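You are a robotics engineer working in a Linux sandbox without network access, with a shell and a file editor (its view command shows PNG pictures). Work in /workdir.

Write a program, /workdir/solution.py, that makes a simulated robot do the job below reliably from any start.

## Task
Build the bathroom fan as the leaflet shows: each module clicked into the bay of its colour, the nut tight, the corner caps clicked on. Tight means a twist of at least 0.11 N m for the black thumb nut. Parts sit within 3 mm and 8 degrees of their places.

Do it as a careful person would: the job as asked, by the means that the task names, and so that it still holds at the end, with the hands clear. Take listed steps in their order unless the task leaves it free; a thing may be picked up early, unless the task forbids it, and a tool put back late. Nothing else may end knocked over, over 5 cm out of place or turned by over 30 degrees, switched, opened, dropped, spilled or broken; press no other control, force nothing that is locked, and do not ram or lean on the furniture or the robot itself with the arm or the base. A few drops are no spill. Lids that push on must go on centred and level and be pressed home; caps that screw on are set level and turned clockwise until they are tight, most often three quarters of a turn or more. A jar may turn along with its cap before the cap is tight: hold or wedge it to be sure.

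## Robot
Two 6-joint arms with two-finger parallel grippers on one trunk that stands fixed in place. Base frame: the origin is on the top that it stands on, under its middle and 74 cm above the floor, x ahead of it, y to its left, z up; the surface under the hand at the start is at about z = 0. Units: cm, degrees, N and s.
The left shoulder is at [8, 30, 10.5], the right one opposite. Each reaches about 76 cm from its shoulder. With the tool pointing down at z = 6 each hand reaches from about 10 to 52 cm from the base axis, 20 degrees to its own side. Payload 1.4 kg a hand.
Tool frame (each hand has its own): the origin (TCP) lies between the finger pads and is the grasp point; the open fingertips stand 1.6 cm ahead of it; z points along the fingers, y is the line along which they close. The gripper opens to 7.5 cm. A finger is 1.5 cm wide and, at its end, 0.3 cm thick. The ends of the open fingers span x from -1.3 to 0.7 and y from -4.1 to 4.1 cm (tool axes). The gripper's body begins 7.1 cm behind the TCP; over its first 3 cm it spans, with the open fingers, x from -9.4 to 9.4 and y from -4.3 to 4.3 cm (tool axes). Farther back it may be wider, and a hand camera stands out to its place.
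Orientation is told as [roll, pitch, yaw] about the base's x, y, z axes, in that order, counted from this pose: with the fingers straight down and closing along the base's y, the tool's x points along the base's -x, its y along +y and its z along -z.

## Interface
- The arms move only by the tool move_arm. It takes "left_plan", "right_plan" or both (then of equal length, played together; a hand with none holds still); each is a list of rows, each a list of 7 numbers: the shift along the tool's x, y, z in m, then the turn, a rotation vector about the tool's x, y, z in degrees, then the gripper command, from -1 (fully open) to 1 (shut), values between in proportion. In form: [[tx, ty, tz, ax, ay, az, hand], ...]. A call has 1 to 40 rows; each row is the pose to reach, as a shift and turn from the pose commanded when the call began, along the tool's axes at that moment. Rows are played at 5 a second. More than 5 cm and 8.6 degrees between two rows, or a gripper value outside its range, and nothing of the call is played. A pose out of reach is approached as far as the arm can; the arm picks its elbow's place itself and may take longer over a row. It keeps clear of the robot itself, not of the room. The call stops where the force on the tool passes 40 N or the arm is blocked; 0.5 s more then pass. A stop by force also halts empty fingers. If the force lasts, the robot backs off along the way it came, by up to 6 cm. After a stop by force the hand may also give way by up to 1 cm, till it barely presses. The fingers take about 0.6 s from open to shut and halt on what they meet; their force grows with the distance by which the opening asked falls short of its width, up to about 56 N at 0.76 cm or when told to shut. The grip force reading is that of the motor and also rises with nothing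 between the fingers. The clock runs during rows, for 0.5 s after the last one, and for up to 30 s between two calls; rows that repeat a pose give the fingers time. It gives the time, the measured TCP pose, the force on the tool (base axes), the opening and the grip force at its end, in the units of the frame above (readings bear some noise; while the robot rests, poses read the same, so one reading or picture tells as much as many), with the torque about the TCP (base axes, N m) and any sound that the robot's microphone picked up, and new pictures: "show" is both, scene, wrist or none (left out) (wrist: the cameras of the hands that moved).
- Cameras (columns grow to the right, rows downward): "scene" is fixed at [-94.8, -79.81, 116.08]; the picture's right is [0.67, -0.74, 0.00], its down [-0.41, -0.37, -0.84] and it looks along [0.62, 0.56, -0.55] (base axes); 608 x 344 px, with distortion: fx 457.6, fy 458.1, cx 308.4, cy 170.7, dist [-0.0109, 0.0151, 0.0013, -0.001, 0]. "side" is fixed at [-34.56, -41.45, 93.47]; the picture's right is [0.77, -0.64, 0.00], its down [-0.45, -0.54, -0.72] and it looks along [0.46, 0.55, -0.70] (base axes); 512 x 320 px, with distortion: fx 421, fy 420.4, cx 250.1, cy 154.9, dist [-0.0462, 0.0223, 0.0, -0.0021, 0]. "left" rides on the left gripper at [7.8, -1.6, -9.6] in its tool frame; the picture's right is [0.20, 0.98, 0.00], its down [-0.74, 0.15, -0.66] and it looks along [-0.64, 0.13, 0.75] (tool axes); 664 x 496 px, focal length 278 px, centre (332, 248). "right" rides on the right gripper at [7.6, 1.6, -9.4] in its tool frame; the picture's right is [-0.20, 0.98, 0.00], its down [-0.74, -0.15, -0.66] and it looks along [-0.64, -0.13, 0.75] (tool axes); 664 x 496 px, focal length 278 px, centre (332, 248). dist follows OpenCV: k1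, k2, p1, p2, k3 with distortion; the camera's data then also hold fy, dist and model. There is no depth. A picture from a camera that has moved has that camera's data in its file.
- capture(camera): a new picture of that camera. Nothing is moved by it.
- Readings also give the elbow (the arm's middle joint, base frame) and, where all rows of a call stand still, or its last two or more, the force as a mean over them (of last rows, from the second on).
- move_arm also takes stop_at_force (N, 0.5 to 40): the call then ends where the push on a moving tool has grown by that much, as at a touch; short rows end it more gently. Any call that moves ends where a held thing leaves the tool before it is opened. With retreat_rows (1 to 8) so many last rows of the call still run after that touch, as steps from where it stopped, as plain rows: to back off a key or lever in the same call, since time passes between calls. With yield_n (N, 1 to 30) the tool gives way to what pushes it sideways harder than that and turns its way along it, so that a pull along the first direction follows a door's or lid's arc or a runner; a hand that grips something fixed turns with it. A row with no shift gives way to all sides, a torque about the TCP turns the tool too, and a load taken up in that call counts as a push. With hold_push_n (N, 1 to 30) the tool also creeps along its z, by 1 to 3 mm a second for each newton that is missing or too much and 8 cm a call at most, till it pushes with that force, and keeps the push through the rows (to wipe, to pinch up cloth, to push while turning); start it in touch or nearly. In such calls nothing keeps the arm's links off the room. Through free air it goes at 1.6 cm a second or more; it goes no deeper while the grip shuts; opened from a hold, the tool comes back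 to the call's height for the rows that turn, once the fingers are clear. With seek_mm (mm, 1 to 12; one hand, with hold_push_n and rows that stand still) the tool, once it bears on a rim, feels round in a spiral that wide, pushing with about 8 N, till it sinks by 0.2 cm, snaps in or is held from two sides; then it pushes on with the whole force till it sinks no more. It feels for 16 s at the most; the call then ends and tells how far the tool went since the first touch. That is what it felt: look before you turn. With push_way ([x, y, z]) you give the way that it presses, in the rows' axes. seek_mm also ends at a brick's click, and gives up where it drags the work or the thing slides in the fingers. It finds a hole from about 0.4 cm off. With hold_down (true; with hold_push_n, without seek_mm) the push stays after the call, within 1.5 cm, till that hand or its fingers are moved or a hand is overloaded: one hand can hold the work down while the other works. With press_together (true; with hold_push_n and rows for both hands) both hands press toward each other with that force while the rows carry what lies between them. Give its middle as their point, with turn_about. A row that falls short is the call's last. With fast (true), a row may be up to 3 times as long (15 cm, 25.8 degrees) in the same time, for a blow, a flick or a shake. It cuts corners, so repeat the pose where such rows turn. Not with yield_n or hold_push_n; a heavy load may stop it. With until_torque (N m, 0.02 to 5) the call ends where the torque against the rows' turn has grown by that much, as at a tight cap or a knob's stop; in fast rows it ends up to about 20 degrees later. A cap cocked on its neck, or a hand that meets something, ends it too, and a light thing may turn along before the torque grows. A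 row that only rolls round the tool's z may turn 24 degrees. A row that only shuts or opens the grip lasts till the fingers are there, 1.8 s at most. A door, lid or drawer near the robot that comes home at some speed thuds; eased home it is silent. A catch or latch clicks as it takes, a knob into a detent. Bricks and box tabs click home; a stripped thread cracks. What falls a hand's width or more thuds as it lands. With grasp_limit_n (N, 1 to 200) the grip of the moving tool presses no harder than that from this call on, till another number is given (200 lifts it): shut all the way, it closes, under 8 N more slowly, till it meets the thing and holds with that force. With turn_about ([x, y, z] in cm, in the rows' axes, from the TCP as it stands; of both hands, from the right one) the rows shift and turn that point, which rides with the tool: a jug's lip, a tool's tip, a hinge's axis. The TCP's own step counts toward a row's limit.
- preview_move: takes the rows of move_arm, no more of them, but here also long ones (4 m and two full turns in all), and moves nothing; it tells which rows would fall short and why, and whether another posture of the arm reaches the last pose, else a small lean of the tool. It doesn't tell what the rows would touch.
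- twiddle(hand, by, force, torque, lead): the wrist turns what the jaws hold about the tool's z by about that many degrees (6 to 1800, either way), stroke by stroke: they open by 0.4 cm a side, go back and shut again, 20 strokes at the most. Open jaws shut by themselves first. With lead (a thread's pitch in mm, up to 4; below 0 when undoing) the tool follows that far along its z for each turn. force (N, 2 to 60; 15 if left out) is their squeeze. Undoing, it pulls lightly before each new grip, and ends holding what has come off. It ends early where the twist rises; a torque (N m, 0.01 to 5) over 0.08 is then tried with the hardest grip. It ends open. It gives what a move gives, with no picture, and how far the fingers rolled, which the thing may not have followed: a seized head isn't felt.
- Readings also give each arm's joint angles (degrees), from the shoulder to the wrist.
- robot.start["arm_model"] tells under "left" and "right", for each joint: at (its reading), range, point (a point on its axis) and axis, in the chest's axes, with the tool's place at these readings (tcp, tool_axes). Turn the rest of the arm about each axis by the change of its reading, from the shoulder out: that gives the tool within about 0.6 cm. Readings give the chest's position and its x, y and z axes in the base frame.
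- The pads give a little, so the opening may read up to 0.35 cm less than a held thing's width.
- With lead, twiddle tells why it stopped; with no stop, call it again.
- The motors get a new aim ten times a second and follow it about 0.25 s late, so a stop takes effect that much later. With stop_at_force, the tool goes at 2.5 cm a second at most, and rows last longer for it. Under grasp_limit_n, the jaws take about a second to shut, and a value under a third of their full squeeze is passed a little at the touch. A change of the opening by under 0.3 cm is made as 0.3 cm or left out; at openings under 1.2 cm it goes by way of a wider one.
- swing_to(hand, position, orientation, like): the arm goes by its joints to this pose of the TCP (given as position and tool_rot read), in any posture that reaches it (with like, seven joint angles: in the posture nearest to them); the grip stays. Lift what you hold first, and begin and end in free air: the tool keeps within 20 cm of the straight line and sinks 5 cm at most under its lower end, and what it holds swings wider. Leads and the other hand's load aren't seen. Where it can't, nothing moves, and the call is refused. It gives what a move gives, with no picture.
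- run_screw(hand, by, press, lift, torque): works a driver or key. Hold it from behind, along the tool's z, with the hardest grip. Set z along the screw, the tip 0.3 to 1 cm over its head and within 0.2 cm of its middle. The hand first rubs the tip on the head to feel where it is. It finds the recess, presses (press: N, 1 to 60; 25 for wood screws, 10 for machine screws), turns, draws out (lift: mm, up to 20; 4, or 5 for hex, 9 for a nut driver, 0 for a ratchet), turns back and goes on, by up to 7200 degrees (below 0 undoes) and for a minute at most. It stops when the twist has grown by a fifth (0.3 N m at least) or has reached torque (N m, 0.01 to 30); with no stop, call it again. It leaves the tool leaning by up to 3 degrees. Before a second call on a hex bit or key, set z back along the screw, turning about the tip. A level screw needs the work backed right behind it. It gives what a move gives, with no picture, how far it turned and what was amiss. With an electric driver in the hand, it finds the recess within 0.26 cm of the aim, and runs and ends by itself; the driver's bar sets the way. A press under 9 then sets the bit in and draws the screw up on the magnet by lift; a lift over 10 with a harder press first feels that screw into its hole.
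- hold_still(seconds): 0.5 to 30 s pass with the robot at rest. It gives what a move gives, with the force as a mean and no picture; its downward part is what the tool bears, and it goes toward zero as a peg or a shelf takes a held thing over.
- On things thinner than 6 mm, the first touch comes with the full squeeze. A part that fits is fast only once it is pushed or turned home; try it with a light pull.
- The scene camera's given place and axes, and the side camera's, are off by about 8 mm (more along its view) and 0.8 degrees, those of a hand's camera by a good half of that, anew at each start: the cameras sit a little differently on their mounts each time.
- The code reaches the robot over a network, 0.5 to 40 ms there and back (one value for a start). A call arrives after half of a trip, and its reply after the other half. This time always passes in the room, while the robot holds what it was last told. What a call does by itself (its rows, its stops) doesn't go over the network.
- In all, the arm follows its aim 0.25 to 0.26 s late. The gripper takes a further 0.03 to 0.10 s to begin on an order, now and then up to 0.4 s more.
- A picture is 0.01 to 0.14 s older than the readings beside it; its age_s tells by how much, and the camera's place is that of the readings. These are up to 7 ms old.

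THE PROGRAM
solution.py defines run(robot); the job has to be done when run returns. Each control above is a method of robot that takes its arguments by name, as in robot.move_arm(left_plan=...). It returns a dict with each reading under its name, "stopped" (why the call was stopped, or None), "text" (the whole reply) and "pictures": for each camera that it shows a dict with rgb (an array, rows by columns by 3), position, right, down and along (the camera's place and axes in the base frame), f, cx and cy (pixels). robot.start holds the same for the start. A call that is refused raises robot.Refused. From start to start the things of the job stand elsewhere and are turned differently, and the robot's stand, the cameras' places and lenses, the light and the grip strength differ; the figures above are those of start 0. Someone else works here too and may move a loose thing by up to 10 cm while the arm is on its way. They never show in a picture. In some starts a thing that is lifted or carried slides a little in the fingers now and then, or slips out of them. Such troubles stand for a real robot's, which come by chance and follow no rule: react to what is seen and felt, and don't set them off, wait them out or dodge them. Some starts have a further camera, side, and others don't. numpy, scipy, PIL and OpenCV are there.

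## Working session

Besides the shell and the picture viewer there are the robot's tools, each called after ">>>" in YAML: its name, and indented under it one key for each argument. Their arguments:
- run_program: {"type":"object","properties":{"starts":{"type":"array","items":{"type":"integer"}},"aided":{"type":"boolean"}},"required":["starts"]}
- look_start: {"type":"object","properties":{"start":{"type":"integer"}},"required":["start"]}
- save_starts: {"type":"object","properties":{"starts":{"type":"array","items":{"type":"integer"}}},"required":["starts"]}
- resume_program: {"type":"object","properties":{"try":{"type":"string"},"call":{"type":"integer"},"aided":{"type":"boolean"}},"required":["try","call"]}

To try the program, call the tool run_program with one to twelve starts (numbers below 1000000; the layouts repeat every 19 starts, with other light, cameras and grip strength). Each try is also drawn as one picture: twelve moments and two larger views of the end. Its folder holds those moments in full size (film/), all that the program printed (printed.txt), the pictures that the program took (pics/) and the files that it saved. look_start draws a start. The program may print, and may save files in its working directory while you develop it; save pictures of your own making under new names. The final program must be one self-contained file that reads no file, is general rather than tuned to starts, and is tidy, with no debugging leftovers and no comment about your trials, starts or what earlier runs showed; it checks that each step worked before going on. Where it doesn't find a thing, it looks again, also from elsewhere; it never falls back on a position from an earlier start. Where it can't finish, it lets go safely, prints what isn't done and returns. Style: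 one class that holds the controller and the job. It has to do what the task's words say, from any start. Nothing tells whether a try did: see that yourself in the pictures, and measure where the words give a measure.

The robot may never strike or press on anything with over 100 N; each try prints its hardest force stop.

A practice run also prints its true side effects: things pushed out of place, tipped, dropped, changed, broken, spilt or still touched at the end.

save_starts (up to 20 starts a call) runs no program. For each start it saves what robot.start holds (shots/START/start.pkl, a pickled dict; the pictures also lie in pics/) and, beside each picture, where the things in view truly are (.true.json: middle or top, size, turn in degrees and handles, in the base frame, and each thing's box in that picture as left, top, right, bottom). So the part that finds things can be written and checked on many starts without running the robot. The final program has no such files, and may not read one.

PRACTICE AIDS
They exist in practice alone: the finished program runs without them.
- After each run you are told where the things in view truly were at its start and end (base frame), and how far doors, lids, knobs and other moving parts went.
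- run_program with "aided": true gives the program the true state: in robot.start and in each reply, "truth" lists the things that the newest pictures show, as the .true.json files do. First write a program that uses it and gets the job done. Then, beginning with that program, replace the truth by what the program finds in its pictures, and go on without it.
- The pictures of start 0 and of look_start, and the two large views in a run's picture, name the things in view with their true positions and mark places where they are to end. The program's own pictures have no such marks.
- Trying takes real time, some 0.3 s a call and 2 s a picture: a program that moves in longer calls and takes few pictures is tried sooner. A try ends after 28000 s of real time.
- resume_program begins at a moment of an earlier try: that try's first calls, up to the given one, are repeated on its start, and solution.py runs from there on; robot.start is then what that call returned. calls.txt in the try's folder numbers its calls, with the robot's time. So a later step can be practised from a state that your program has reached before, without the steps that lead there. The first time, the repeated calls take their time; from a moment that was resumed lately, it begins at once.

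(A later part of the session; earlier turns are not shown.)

```bash
cd /workdir && ls && wc -l src/* dev/*.py && cat src/a_head.py src/a_init.py src/b_arm.py
```

```text
dev
layouts.txt
pics
runs
shots
solution.py
src
start0
viz
   195 src/a_head.py
    12 src/a_init.py
   360 src/b_arm.py
   401 src/c_see.py
    83 src/d_chart.py
   221 src/e_find.py
   426 src/f_job.py
    95 dev/aid.py
    27 dev/base.py
     9 dev/build.py
    48 dev/cal0.py
    15 dev/crop.py
     9 dev/ed.py
    43 dev/ex10.py
    48 dev/ex11.py
    34 dev/ex12.py
    35 dev/ex13.py
    46 dev/ex2.py
    25 dev/ex3.py
    26 dev/ex4.py
    28 dev/ex5.py
     8 dev/ex6.py
    18 dev/ex7.py
    10 dev/ex8.py
    15 dev/ex9.py
    21 dev/fit_cal.py
    21 dev/fit_fing.py
    64 dev/fit_fing2.py
    72 dev/fit_housing.py
    19 dev/fit_parts.py
    20 dev/fit_parts2.py
    36 dev/geo.py
     6 dev/job.py
    80 dev/kin.py
    10 dev/load.py
    12 dev/main.py
    18 dev/mont.py
    56 dev/prep.py
    46 dev/res.py
    13 dev/resume.py
    60 dev/shapefit.py
    48 dev/spy.py
    17 dev/sum.py
    10 dev/t1.py
    23 dev/v1.py
     6 dev/v2.py
    26 dev/v3.py
    21 dev/v4.py
    25 dev/v5.py
    13 dev/v6.py
    34 dev/v7.py
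    27 dev/v8.py
     6 dev/v9.py
  3047 total
"""Builds the bathroom fan: motor, impeller, nut, four modules, grille, four caps.

Lengths are in cm, angles in degrees and forces in N. A pose is a 4 x 4 matrix. A twist is a shift and
a rotation vector along the world's axes. A part's origin is the middle of its underside. A posture is
the six joint angles as the motors read them, signed alike for both arms.
"""
import itertools
import re
from types import SimpleNamespace as Record

import cv2
import numpy as np
from scipy.linalg import block_diag
from scipy.spatial import ConvexHull
from scipy.spatial.transform import Rotation

# The robot.
UPPER_ARM, FOREARM, WRIST, TOOL = 26.4, (-6.0, 24.5), 7.4, (4.4, 0.0, 16.63)
STIFFNESS = np.array([80.0, 80.0, 80.0, 10.0, 10.0, 10.0])      # N m per radian
FRICTION = 1.5                                                  # what the stiff joints lose of a push
FULL_OPENING = 7.5
FINGERS_DOWN = np.diag([-1.0, 1.0, -1.0, 1.0])
FINGER_FRONT = np.array([[0.65, 0.25, 1.55], [0.68, 0.72, -1.13], [0.68, 2.25, -4.8]])
FINGER_BACK = np.array([[-0.62, 0.0, 1.5], [-2.2, 0.0, -0.5], [-2.95, 0.0, -2.5], [-3.95, 0.0, -5.0]])
# Balls (x, y, z, radius) that cover a finger, counted from its pad, and the rest of the hand.
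FINGER_BALLS = np.array(
    [[0.45, 0.12, 1.35, 0.22], [-0.45, 0.12, 1.3, 0.22], [0.35, 0.2, 0.5, 0.35], [-1.15, 0.2, 0.4, 0.35],
     [0.25, 0.3, -0.5, 0.45], [-1.9, 0.25, -0.55, 0.45], [0.1, 0.5, -1.9, 0.6], [-2.8, 0.3, -1.35, 0.5],
     [-3.6, 0.35, -2.15, 0.6], [-0.2, 0.8, -3.5, 0.95], [-4.85, 0.5, -3.3, 0.75], [-6.3, 0.7, -4.45, 0.9],
     [-0.3, 1.3, -5.4, 1.25], [-3.0, 1.2, -5.4, 1.25], [-5.6, 1.2, -5.6, 1.25], [-8.5, 1.3, -5.7, 1.25]])
HAND_BALLS = np.array(
    [[x, y, -7.6, 1.6] for x in (-1.0, -4.4, -7.8) for y in (-3.4, 0.0, 3.4)]
    + [[-4.4, 0.0, -11.2, 3.2], [-4.4, 0.0, -14.5, 3.2], [-7.4, 0.0, -9.6, 1.8], [3.0, 0.0, -11.0, 1.6]])
# Balls on the links: (number of the joint that carries it, x, y, z, radius).
LINK_BALLS = np.array(
    [[1, 0, 0, 8, 3.4], [1, 0, 0, 14, 3.4], [1, 0, 0, 20, 3.6], [2, 0, 0, 0, 4.6], [2, -5.5, 0, 6, 3.8],
     [2, -6, 0, 12, 3.2], [2, -6, 0, 18, 3.2], [2, -6, 0, 24.5, 3.9], [3, 3.5, 0, -3, 3.0],
     [3, 5.5, 0, -7.4, 3.2], [3, 0, 0, -7.4, 3.2]])
# Blocks (x, y, heading, half x, half y, radius, top): the mast, and what hands keep off round an arm's base.
MAST = [(0, 0, 0, 0, 0, 5.0, 5.0), (-0.5, 0, 0, 0, 0, 2.6, 12.0), (-3.0, 0, 0, 0, 0, 3.2, 20.0), (-7.5, 0, 0, 0, 0, 5.0, 70.0)]
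ARM_BASE = np.array([(0, 0, 0, 0, 0, 5.5, 10.2), (0, 0, 0, 0, 0, 4.6, 13.7), (-0.8, 0, 0, 3.3, 9.6, 0, 4.8)])
# What is unknown about an arm: base shift and tilt, joint offsets, sag, camera shift and turn.
ARM_DOUBT = np.array([2.0, 2.0, 1.0, 0.4, 0.4] + [1.0, 1.5, 1.5, 3.0, 2.5, 2.0] + [0.5] * 3
                     + [0.35] * 3 + [0.35] * 3)
HOME_DOUBT = 0.3                                                # how well the TCP is read at the start
JOINT_PLAY = np.array([0.17, 0.1, 0.12, 0.18, 0.22, 0.22])

# The map of the table: its corner, its cells along x and y, and their size; the chart has cells of 1 cm.
MAP_CORNER, MAP_SHAPE, CELL = np.array([-36.0, -96.0]), (448, 768), 0.25
CHART = MAP_CORNER + np.moveaxis(np.indices(np.array(MAP_SHAPE) // 4), 0, -1)
LEVELS, TALLEST = (0.0, 3.0, 9.0, 18.0), 28.0
# From the logarithms of red, green and blue to brightness, greenness and warmth.
TINTS = np.array([[1 / 3, 1 / 3, 1 / 3], [-0.5, 1, -0.5], [0.5, 0, -0.5]])

# The fan. "half" and "radius" give a part's outline, "nip" the height of the fingertips on it.
PLATE, WELL, BAY_WALL, PIN_TOP, CUP_RIM, PIN = 7.4, 4.6, 7.9, 10.8, 3.6, 6.59
CORNERS = np.array([[-1, -1], [1, -1], [1, 1], [-1, 1]])
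BAYS = {"blue": (6.12, 0.0), "black": (-6.12, 0.0), "orange": (0.0, -6.12), "green": (0.0, 6.12)}
MODULE = dict(radius=0.0, top=1.7, nip=0.75, folds=2, entry=7.9, seat=7.4, swivel=3.0, clicks=True)
ROUND = dict(half=(0, 0), folds=12, swivel=0.0, clicks=False)
KINDS = {
    "motor": Record(**dict(ROUND, radius=2.06, top=3.6, nip=2.5, entry=3.5, seat=1.8, folds=2, swivel=5.0)),
    "impeller": Record(**dict(ROUND, radius=1.61, top=2.4, nip=1.5, entry=9.0, seat=5.5)),
    "nut": Record(**dict(ROUND, radius=1.1, top=1.4, nip=0.4, entry=9.0, seat=8.5)),
    "blue": Record(half=(0.9, 1.2), **MODULE),
    "black": Record(half=(0.9, 1.45), **MODULE),
    "orange": Record(half=(1.6, 0.9), **MODULE),
    "green": Record(half=(2.1, 0.9), **MODULE),
    "grille": Record(**dict(ROUND, radius=1.95, top=3.8, nip=2.65, entry=9.0, seat=7.6, folds=4, swivel=1.5)),
    "cap": Record(**dict(ROUND, radius=0.8, top=1.4, nip=0.4, entry=10.8, seat=9.8, clicks=True)),
}
NUT_HOME, NUT_PITCH, NUT_TORQUE = 7.9, 0.1, 0.18
GRILLE_FACE, SHAFT_TOP, COPPER_BAND = 2.3, 7.2, (1.11, 2.465)
LUG = Record(middle=2.21, half=np.array([0.2, 0.2]), top=1.5)
BAY_COLOURS = {"blue": (0.12, 0.3, 0.6), "black": (0.08, 0.08, 0.08), "orange": (1.0, 0.5, 0.1), "green": (0.15, 0.48, 0.15)}
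STEPS = ([(kind, (0, 0)) for kind in ("motor", "impeller", "nut")] + list(BAYS.items()) + [("grille", (0, 0))]
         + [("cap", place) for place in PIN * CORNERS])
# Upright blocks (x, y, half x, half y, radius, top) that make up a thing.
BLOCKS = {name: [(0, 0, *kind.half, kind.radius, kind.top)] for name, kind in KINDS.items()}
BLOCKS["motor"] += [(0, 0, 0, 0, 0.35, SHAFT_TOP)]
BLOCKS["impeller"] += [(0, 0, 0, 0, 4.3, 1.4)]
BLOCKS["grille"] += [(0, 0, 8, 8, 0, GRILLE_FACE)]
BLOCKS["housing"] = ([(0, 0, 9, 9, 0, PLATE), (0, 0, 12, 1.5, 0, 0.6)]
                     + [(*xy, 0, 0, 0.8, 9.3) for xy in PIN * CORNERS]
                     + [(*xy, 0, 0, 0.4, PIN_TOP) for xy in PIN * CORNERS])


def shift(x=0.0, y=0.0, z=0.0):
    """The pose, or array of poses, that shifts by so much."""
    way = np.stack(np.broadcast_arrays(x, y, z), -1)
    pose = np.tile(np.eye(4), way.shape[:-1] + (1, 1))
    pose[..., :3, 3] = way
    return pose


def turn(axis, degrees):
    """The pose, or array of poses, that turns about the axis "x", "y" or "z"."""
    angle = np.radians(degrees)
    i, j = {"x": (1, 2), "y": (2, 0), "z": (0, 1)}[axis]
    pose = np.tile(np.eye(4), np.shape(angle) + (1, 1))
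    pose[..., i, i] = pose[..., j, j] = np.cos(angle)
    pose[..., j, i], pose[..., i, j] = np.sin(angle), -np.sin(angle)
    return pose


def carried(pose, points):
    """The points as a pose, or each of an array of poses, carries them."""
    return points @ np.swapaxes(pose[..., :3, :3], -1, -2) + pose[..., None, :3, 3]


def twisted(pose, twist):
    """The pose shifted, and turned about its own origin."""
    result = pose.copy()
    result[:3, :3] = Rotation.from_rotvec(twist[3:], degrees=True).as_matrix() @ pose[:3, :3]
    result[:3, 3] += twist[:3]
    return result


def twist_between(start, end):
    spin = Rotation.from_matrix(end[:3, :3] @ start[:3, :3].T).as_rotvec(degrees=True)
    return np.r_[end[:3, 3] - start[:3, 3], spin]


def hinge_twists(axes, pivots, point):
    """As columns, the twists at a point for one degree about each of these axes."""
    return np.vstack([np.radians(np.cross(axes, point - pivots)).T, np.transpose(axes)])


def heading(pose):
    return np.degrees(np.arctan2(pose[1, 0], pose[0, 0]))


def slant(pose):
    return np.degrees(np.arccos(np.clip(pose[2, 2], -1, 1)))


def upright(pose):
    return shift(*pose[:3, 3]) @ turn("z", heading(pose))


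def grid(*axes):
    """All combinations of the values, as one flat array for each axis."""
    return [values.ravel() for values in np.meshgrid(*axes, indexing="ij")]


def span(reach, step):
    """Evenly spaced values from -reach to reach, zero among them."""
    count = int(np.ceil(reach / step))
    return np.linspace(-reach, reach, 2 * count + 1)


def line(start, end, count, sign=0, trim=0.15):
    """Edge samples (point, tangent, sign); the sign is 1 where it is brighter to the edge's right."""
    start, way = np.array(start, float), np.subtract(end, start)
    points = start + way * np.linspace(trim, 1 - trim, count)[:, None]
    return np.hstack([points, np.tile(np.r_[way / np.linalg.norm(way), sign], (count, 1))])


def arc(centre, radius, count, sign=0, middle=0.0, reach=np.pi):
    """Edge samples on a level circle, anticlockwise, within so many radians of a direction."""
    angle = middle + reach * ((2 * np.arange(count) + 1) / count - 1)
    outward = np.stack([np.cos(angle), np.sin(angle), np.zeros(count)], 1)
    return np.hstack([centre + radius * outward, np.cross([0, 0, 1], outward), np.full((count, 1), sign)])


def sides(centre, half, z):
    """The four sides of a level rectangle, anticlockwise, as (start, end, outward normal)."""
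    for a, b in zip(CORNERS, np.roll(CORNERS, -1, 0)):
        yield np.r_[centre + a * half, z], np.r_[centre + b * half, z], np.r_[(a + b) / 2, 0]


def block_corners(block, bottom=0.0):
    x, y, half_x, half_y, radius, top = block
    outline = arc([x, y, 0], radius, 16)[:, :2] if radius else [x, y] + CORNERS * [half_x, half_y]
    return np.array([[*point, z] for point in outline for z in (bottom, top)])


def disc(radius):
    """A round kernel of that radius in cells."""
    return np.uint8(np.hypot(*np.meshgrid(*[span(np.ceil(radius), 1)] * 2)) <= radius)


def hull_planes(points):
    return np.unique(ConvexHull(points).equations.round(5), axis=0)


class FanBuilder:
    """The controller of both arms and the job."""

    class Stuck(Exception):
        """The job can't go on."""

    class Setback(Exception):
        """A step has failed and may be tried again."""

    def __init__(self, robot):
        self.robot = robot
        self.estimate = np.zeros(3 + 2 * len(ARM_DOUBT))
        self.covariance = np.diag(np.r_[[1e3] * 3, ARM_DOUBT ** 2, ARM_DOUBT ** 2])
        self.sightings, self.surveys, self.leads, self.clicked = [], [], [], False
        self.housing = Record(kind="housing", pose=None, fitted=False, seat=np.eye(4))
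        self.parts = [Record(kind=kind, pose=None, fitted=False, moved=False, seat=shift(*place, KINDS[kind].seat))
                      for kind, place in STEPS]
        self.arms = [self.describe_arm(name, number) for number, name in enumerate(("left", "right"))]
        self.table = np.zeros(CHART.shape[:2], bool)
        self.curiosity = np.max([np.linalg.norm(CHART - arm.base[:2, 3], axis=2) < 62 for arm in self.arms], 0) * 1.0
        self.margins, self.worker = None, self.arms[0]
    # ------------------------------------------------------------------ the arms' geometry

    def describe_arm(self, name, number):
        start = self.robot.start
        model, chest = start["arm_model"][name], np.array(start["chest position"])
        side = 1 if name == "left" else -1
        signs = np.array([-side, 1, 1, 1, side, side])
        limits = (np.delete(model["range"], 2, 0) - np.array([0, 0, 0, 0, 90, 0])[:, None]) * signs[:, None]
        arm = Record(name=name, side=side, limits=np.sort(limits, 1), grip=-1.0, load=None,
                     base=shift(*(chest + [*model["point"][0][:2], 0]).round(1)), trim=np.zeros(6),
                     unknowns=slice(3 + number * len(ARM_DOUBT), 3 + (number + 1) * len(ARM_DOUBT)),
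                     fingers=[], table_tint=None, known=False)
        picture = start["pictures"][name]
        arm.mount = np.linalg.inv(self.read_pose(arm, start)) @ self.stated_camera(picture)
        self.take_readings(arm, start)
        arm.command, arm.home, arm.lookouts = arm.posture, arm.posture, self.lookouts(arm)
        return arm

    @staticmethod
    def stated_camera(picture):
        pose = shift(*picture["position"])
        axes = np.transpose([picture["right"], picture["down"], picture["along"]])
        pose[:3, :3] = Rotation.from_matrix(axes).as_matrix()
        return pose

    @staticmethod
    def read_pose(arm, reply):
        roll, pitch, yaw = reply[arm.name + "_tool_rot"]
        return (shift(*reply[arm.name + "_position"]) @ turn("z", yaw) @ turn("y", pitch) @ turn("x", roll)
                @ FINGERS_DOWN)

    def take_readings(self, arm, reply):
        arm.posture = self.joints_for(np.linalg.inv(arm.base) @ self.read_pose(arm, reply))
        arm.width = reply[arm.name + "_width"]
        for sound in re.findall("snap|click|pop", reply["text"].partition("heard:")[2]):
            self.clicked = sound != "pop"

    @staticmethod
    def chain(base, angles):
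        """The frames of the six joints and of the tool."""
        a = np.moveaxis(angles, -1, 0)
        frames = [base @ turn("z", a[0])]
        for step in (shift(x=2.0) @ turn("y", a[1]), shift(z=UPPER_ARM) @ turn("y", a[2]),
                     shift(FOREARM[0], 0, FOREARM[1]) @ turn("y", a[3] - 180),
                     shift(z=-WRIST) @ turn("x", a[4]), turn("z", a[5]), FINGERS_DOWN @ shift(*TOOL)):
            frames.append(frames[-1] @ step)
        return frames

    @staticmethod
    def joints_for(pose):
        """The joint angles for tool poses told from the arm's base; NaN beyond its reach."""
        wrist = pose[..., :3, 3] - pose[..., :3, :3] @ TOOL
        bearing = np.degrees(np.arctan2(wrist[..., 1], wrist[..., 0]))
        rest = turn("z", -bearing) @ pose @ FINGERS_DOWN
        pitch = np.arctan2(rest[..., 0, 2], rest[..., 2, 2])
        out = np.hypot(wrist[..., 0], wrist[..., 1]) - 2.0 + WRIST * np.sin(pitch)
        up = wrist[..., 2] + WRIST * np.cos(pitch)
        forearm = np.hypot(*FOREARM)
        cosine = (out ** 2 + up ** 2 - UPPER_ARM ** 2 - forearm ** 2) / (2 * UPPER_ARM * forearm)
        bend = np.arccos(np.where(np.abs(cosine) < 1, cosine, np.nan))
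        shoulder = np.arctan2(out, up) - np.arctan2(forearm * np.sin(bend), UPPER_ARM + forearm * cosine)
        elbow = bend + np.arctan2(-FOREARM[0], FOREARM[1])
        others = [shoulder, elbow, pitch + np.pi - shoulder - elbow, np.arcsin(np.clip(-rest[..., 1, 2], -1, 1)),
                  np.arctan2(rest[..., 1, 0], rest[..., 1, 1])]
        return np.stack([bearing, *np.degrees(others)], -1)
< truncated lines 337-365 >
...lf.joints_for(np.linalg.inv(self.true_base(arm)) @ pose)
        return angles - self.joint_errors(arm, angles - self.joint_errors(arm, angles))

    @staticmethod
    def leeway(arm, posture):
        """The least angle by which a joint stays off its end."""
        spare = np.minimum(posture - arm.limits[:, 0], arm.limits[:, 1] - posture).min(-1)
        return np.nan_to_num(spare, nan=-90.0)

    def jacobian(self, arm, posture, point):
        frames = self.frames(arm, posture)[:6]
        axes = [frame[:3, k] for frame, k in zip(frames, (2, 1, 1, 1, 0, 2))]
        return hinge_twists(axes, np.array([frame[:3, 3] for frame in frames]), point)

    def bearing(self, arm, point):
        return np.degrees(np.arctan2(point[1] - arm.base[1, 3], point[0] - arm.base[0, 3]))

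    def other(self, arm):
        return self.arms[self.arms[0] is arm]

    # ------------------------------------------------------------------ moving

    def play(self, arm, postures, look=False):
        """Sends the arm through the postures, one a row, and gives the last reply."""
        postures = np.array(postures)
        while len(postures):
            rows = np.linalg.inv(self.chain(arm.base, arm.command)[-1]) @ self.chain(arm.base, postures[:40])[-1]
            spins = Rotation.from_matrix(rows[:, :3, :3]).as_rotvec(degrees=True)
            count = max(1, int(np.cumprod(np.linalg.norm(spins, axis=1) < 100).sum()))
            plan = np.c_[rows[:, :3, 3] / 100, spins, np.full(len(rows), arm.grip)][:count]
            last = count == len(postures)
            reply = self.robot.move_arm(**{arm.name + "_plan": plan.tolist()},
                                        show="wrist" if look and last else "none")
            self.take_readings(arm, reply)
            arm.command, postures = postures[count - 1], postures[count:]
            if reply["stopped"] or "out of reach" in reply["text"]:
                self.realign(arm, reply)
                break
        reply["halted"] = bool(reply["stopped"]) or "out of reach" in reply["text"]
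        return reply

    def realign(self, arm, reply):
        """Makes the commanded pose known again, as the pose that the arm is in."""
        arm.command = arm.posture
        if "commanded pose is now the measured" not in reply["text"]:
            try:
                self.take_readings(arm, self.robot.swing_to(
                    hand=arm.name, position=reply[arm.name + "_position"],
                    orientation=reply[arm.name + "_tool_rot"], like=reply[arm.name + "_joint angles"]))
            except self.robot.Refused:
                pass

    def in_rows(self, arm, path, stride=4.0):
        """The path through these postures cut into rows of at most that stride (one, or one for each leg)."""
        path = np.array(path)
        poses = self.chain(arm.base, path)[-1]
        far = np.linalg.norm(np.diff(poses[:, :3, 3], axis=0), axis=1)
        spin = np.degrees(Rotation.from_matrix(poses[1:, :3, :3] @ np.swapaxes(poses[:-1, :3, :3], 1, 2)).magnitude())
        swing = np.abs(np.diff(path, axis=0)).max(1)
        time = np.r_[0, np.cumsum(np.max([far, spin * 0.58, swing * 0.45], 0) / stride + 1e-6)]
        marks = np.linspace(0, time[-1], int(np.ceil(time[-1])) + 1)[1:]
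        return list(np.stack([np.interp(marks, time, joint) for joint in path.T], 1))

    def straight(self, arm, start, end):
        """Postures along the straight line between two postures' tool poses."""
        first = self.tool(arm, start)
        twist = twist_between(first, self.tool(arm, end))
        path = self.posture_for(arm, np.array([twisted(first, twist * k) for k in np.linspace(0, 1, 9)]))
        path = np.where(np.isnan(path), np.linspace(start, end, 9), path)
        return self.within_limits(arm, path)

    @staticmethod
    def within_limits(arm, postures):
        return np.clip(postures, arm.limits[:, 0] + 2.2, arm.limits[:, 1] - 2.2)

    def quiver(self, arm, posture, point):
        """A small rocking about a point that stirs every joint, and so frees it of its friction."""
        jacobian = self.jacobian(arm, posture, point)
        options = np.array([(1, *signs) for signs in itertools.product((1, -1), repeat=5)]) * [.8, 1, 1, 1, 1, 1]
        best = options[np.argmin(np.linalg.norm(options @ jacobian[:3].T, axis=1))]
        return best - np.linalg.pinv(jacobian[:3]) @ jacobian[:3] @ best

    def glide(self, arm, pose, stride=1.5, rocks=0, look=False):
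        """Takes the tool straight to a pose; with rocks, it dies down there so that friction leaves no error."""
        goal = self.posture_for(arm, pose)
        if self.leeway(arm, goal) < -3:
            raise self.Setback("a pose is out of reach")
        goal = self.within_limits(arm, goal + arm.trim)
        rows = self.in_rows(arm, [arm.command, *self.straight(arm, arm.command, goal)], stride)
        quiver = self.quiver(arm, goal, pose[:3, 3] + pose[:3, 2])
        rows += [goal + quiver * 1.4 * (1 - k / rocks) * (-1) ** k for k in range(rocks)] + [goal]
        reply = self.play(arm, self.within_limits(arm, np.array(rows)), look)
        if rocks and not reply["halted"]:
            lag = goal - arm.posture
            if np.abs(lag).max() < 1.2:
                arm.trim += 0.5 * (lag - arm.trim)
        return reply

    def set_opening(self, arm, width):
        arm.grip = float(np.clip(1 - 2 * width / FULL_OPENING, -1, 1))
        return self.play(arm, [arm.command] * 2)

    # ------------------------------------------------------------------ keeping clear

    def obstacles(self, without=()):
        """Rows of (x, y, heading, half x, half y, radius, top) for all that is known to stand on the table."""
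        rows = MAST + [(*self.true_base(arm)[:2, 3], 0, 3.6, 10.0, 0, 0.3) for arm in self.arms]
        for thing in self.parts + [self.housing]:
            if thing.pose is not None and not any(thing is other for other in without):
                for x, y, *size, top in BLOCKS[thing.kind]:
                    centre = thing.pose @ [x, y, top, 1]
                    rows.append((*centre[:2], heading(thing.pose), *size, centre[2]))
        return np.array(rows)

    @staticmethod
    def block_distance(blocks, points):
        x, y, angle, half_x, half_y, radius, top = blocks.T.astype(np.float32)
        points = points.astype(np.float32)
        dx, dy = points[..., :1] - x, points[..., 1:2] - y
        cos, sin = np.cos(np.radians(angle)), np.sin(np.radians(angle))
        u, v = np.abs(dx * cos + dy * sin) - half_x, np.abs(dy * cos - dx * sin) - half_y
        beside = np.hypot(np.maximum(u, 0), np.maximum(v, 0)) + np.minimum(np.maximum(u, v), 0) - radius
        above = points[..., 2:] - top
        outside = np.hypot(np.maximum(beside, 0), np.maximum(above, 0))
        return (outside + np.minimum(np.maximum(beside, above), 0)).min(-1)

    def link_balls(self, frames):
        centres = [carried(frames[int(ball[0])], ball[None, 1:4]) for ball in LINK_BALLS]
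        return np.concatenate(centres, -2), LINK_BALLS[:, 4]

    @staticmethod
    def hand_balls(arm):
        return np.vstack([HAND_BALLS, np.r_[arm.mount[:3, 3] - 0.9 * arm.mount[:3, 2], 2.3]])

    @staticmethod
    def load_balls(kind):
        """Points on the outside of a held part, as balls of no size."""
        points = np.vstack([block_corners(block) for block in BLOCKS[kind]])
        if kind == "grille":
            points = np.vstack([points, np.stack(grid(span(8, 1.2), span(8, 1.2), [0.0]), 1)])
        else:
            points = points[::3] if len(points) > 8 else points
        return np.c_[points, np.zeros(len(points))]

    def clearance(self, arm, postures, width, without=(), load=None):
        """For each posture, the room that the fingers have, the load, and the rest of the arm.

        "wary" is the room left if the unexplored parts of the table were sheer walls.
        """
        frames = self.frames(arm, postures)
        finger = FINGER_BALLS + [0, width / 2, 0, 0]
        held = np.zeros((0, 4)) if load is None else self.load_balls(load.part.kind)
        if load is not None:
            held[:, :3] = carried(load.pose, held[:, :3])
        on_tool = np.vstack([finger, finger * [1, -1, 1, 1], held, self.hand_balls(arm)])
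        links, link_sizes = self.link_balls(frames)
        centres = np.concatenate([carried(frames[-1], on_tool[:, :3]), links], 1)
        sizes = np.r_[on_tool[:, 3], link_sizes]
        fingers, body = 2 * len(finger), 2 * len(finger) + len(held)

        partner = self.other(arm)
        partner_frames = self.frames(partner, partner.posture)
        others, other_sizes = self.link_balls(partner_frames)
        partner_hand = np.array([[-4.4, 0, -11, 6.5], [-1, 0, -3.5, 6.5], [7, 0, -10, 4.5]])
        others = np.vstack([others, carried(partner_frames[-1], partner_hand[:, :3])])
        other_sizes = np.r_[other_sizes, partner_hand[:, 3]] + 1.5
        apart = (np.linalg.norm(centres[:, :, None] - others, axis=-1) - other_sizes).min(-1)

        sheer, sloped = self.unexplored_distance(centres)
        room = np.min([self.block_distance(self.obstacles(without), centres), sloped, apart], 0)
        if self.housing.pose is not None:
            in_well = WELL - np.linalg.norm(centres[..., :2] - self.housing.pose[:2, 3], axis=-1)
            inside = (in_well > 0) & (centres[..., 2] < PLATE + 1)
            room[inside] = np.hypot(in_well, np.maximum(centres[..., 2] - PLATE, 0))[inside]
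        hand = slice(0, len(on_tool))
        trunk = np.vstack([ARM_BASE + np.r_[self.true_base(each)[:2, 3], [0] * 5] for each in self.arms])
        own = np.linalg.norm(centres[:, hand, None] - links[:, None, :3], axis=-1) - link_sizes[:3]
        room[:, hand] = np.min([room[:, hand], self.block_distance(trunk, centres[:, hand]), own.min(-1)], 0)
        room, floor = room - sizes, centres[..., 2] - sizes
        return Record(fingers=room[:, :fingers].min(1), body=np.minimum(room, floor)[:, body:].min(1),
                      all=np.minimum(room, floor).min(1), wary=(sheer - sizes).min(1))

    def in_plane(self, arm, out, up, least_tilt):
        """Shoulder, elbow and wrist angles for a TCP so far out and up, the hand tilted forward as need be."""
        tilts = np.asarray(least_tilt)[..., None] + np.arange(0, 75, 3)
        postures = self.joints_for(shift(np.asarray(out)[..., None], 0, np.asarray(up)[..., None] - arm.base[2, 3])
                                   @ turn("y", -tilts) @ FINGERS_DOWN)
        postures[np.abs(postures[..., 0]) > 1] = np.nan
        first = np.argmax(self.leeway(arm, postures) > 5, -1)
        return np.take_along_axis(postures, first[..., None, None], -2)[..., 0, 1:4]

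    def raised(self, arm, posture, height, reach):
        """A posture like that one with the hand at least so high and at most so far out."""
        out, _, up = self.chain(shift(z=arm.base[2, 3]), posture * [0, 1, 1, 1, 0, 0])[-1][:3, 3]
        bends = self.in_plane(arm, min(out, reach), max(up, height), (180 - posture[1:4].sum()) / 2)
        result = np.r_[posture[0], bends, posture[4:]]
        return result if self.leeway(arm, result) > 0 else posture

    def route(self, arm, goal):
        """The clearest of the short ways to a posture, in fine steps, and the room at each step."""
        start, best = arm.command, None
        width = max(arm.width, FULL_OPENING * (1 - arm.grip) / 2)
        without = [arm.load.part] if arm.load else []
        ways = [[]]
        for reach, height in itertools.product((99, 36, 26), (8, 12, 16, 21, 27, 34)):
            first, last = (self.raised(arm, end, height, reach) for end in (start, goal))
            if reach == 99:
                ways.append([first, last])
            else:
                ways.append([self.raised(arm, start, height, 99), first, last, self.raised(arm, goal, height, 99)])
        for vias in ways:
            corners = [start, *vias, goal]
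            path = np.vstack([np.linspace(a, b, 2 + int(np.abs(b - a).max() / 1.8))
                              for a, b in zip(corners, corners[1:])])
            room = self.clearance(arm, path, width, without, arm.load)
            gone = np.r_[0, np.cumsum(np.abs(np.diff(path, axis=0)).max(1))]
            cost = gone[-1]
            for have, weight in ((room.all, 500), (room.wary, 12)):
                wanted = np.minimum(2.0, np.minimum(have[0] + 0.12 * gone, have[-1] + 0.12 * (gone[-1] - gone)))
                cost += weight * np.max(wanted - have)
            safe = room.all.min() > min(0.5, room.all[0] - 0.25, room.all[-1] - 0.25)
            if safe and (best is None or cost < best.cost):
                best = Record(cost=cost, path=path, room=room.all)
                if cost < gone[-1] + 20:
                    break
        return best

    def allowed(self, arm, postures):
        """Whether the robot's own check lets the arm through these postures."""
        postures = np.array(postures)[np.unique(np.linspace(0, len(postures) - 1, 40).round().astype(int))]
        rows = np.linalg.inv(self.chain(arm.base, arm.command)[-1]) @ self.chain(arm.base, postures)[-1]
        spins = Rotation.from_matrix(rows[:, :3, :3]).as_rotvec(degrees=True)
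        for last, spin in zip(spins, spins[1:]):
            if np.linalg.norm(spin - last) > 200:
                spin *= 1 - 360 / np.linalg.norm(spin)
        plan = np.c_[rows[:, :3, 3] / 100, spins, np.full(len(rows), arm.grip)]
        try:
            return "fall short" not in self.robot.preview_move(**{arm.name + "_plan": plan.tolist()})["text"]
        except self.robot.Refused:
            return True

    def travel(self, arm, goal, then=(), look=False):
        """Goes to a posture if a clear way leads there and on through the postures "then"; else gives None."""
        way = self.route(arm, goal)
        if way is None:
            return None
        rows = self.in_rows(arm, way.path, np.clip(0.6 + 0.8 * way.room[1:], 1.4, 4.0)) + [goal]
        if not self.allowed(arm, rows + list(then)):
            return None
        reply = self.play(arm, rows, look)
        if reply["halted"]:
            raise self.Setback("the arm was stopped on its way")
        return reply

    def tuck(self, arm):
        """Draws an arm up and in, and as far to its own side as the table is known to be clear."""
        postures = np.array([np.r_[arm.home[0] + arm.side * aside, self.in_plane(arm, out, 31.0, 0.0), 0, 0]
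                             for aside, out in ((60, 23.0), (45, 20.0), (30, 19.0), (15, 19.0), (0, 23.0))])
        clear = self.clearance(arm, postures, FULL_OPENING).wary > 2
        for posture in postures[clear | np.roll(np.arange(len(postures)) == 0, -1)]:
            if np.abs(posture - arm.command).max() < 1 or self.travel(arm, posture):
                return

    def engage(self, arm):
        """Makes room for an arm's work."""
        self.tuck(self.other(arm))
        self.worker = arm
```

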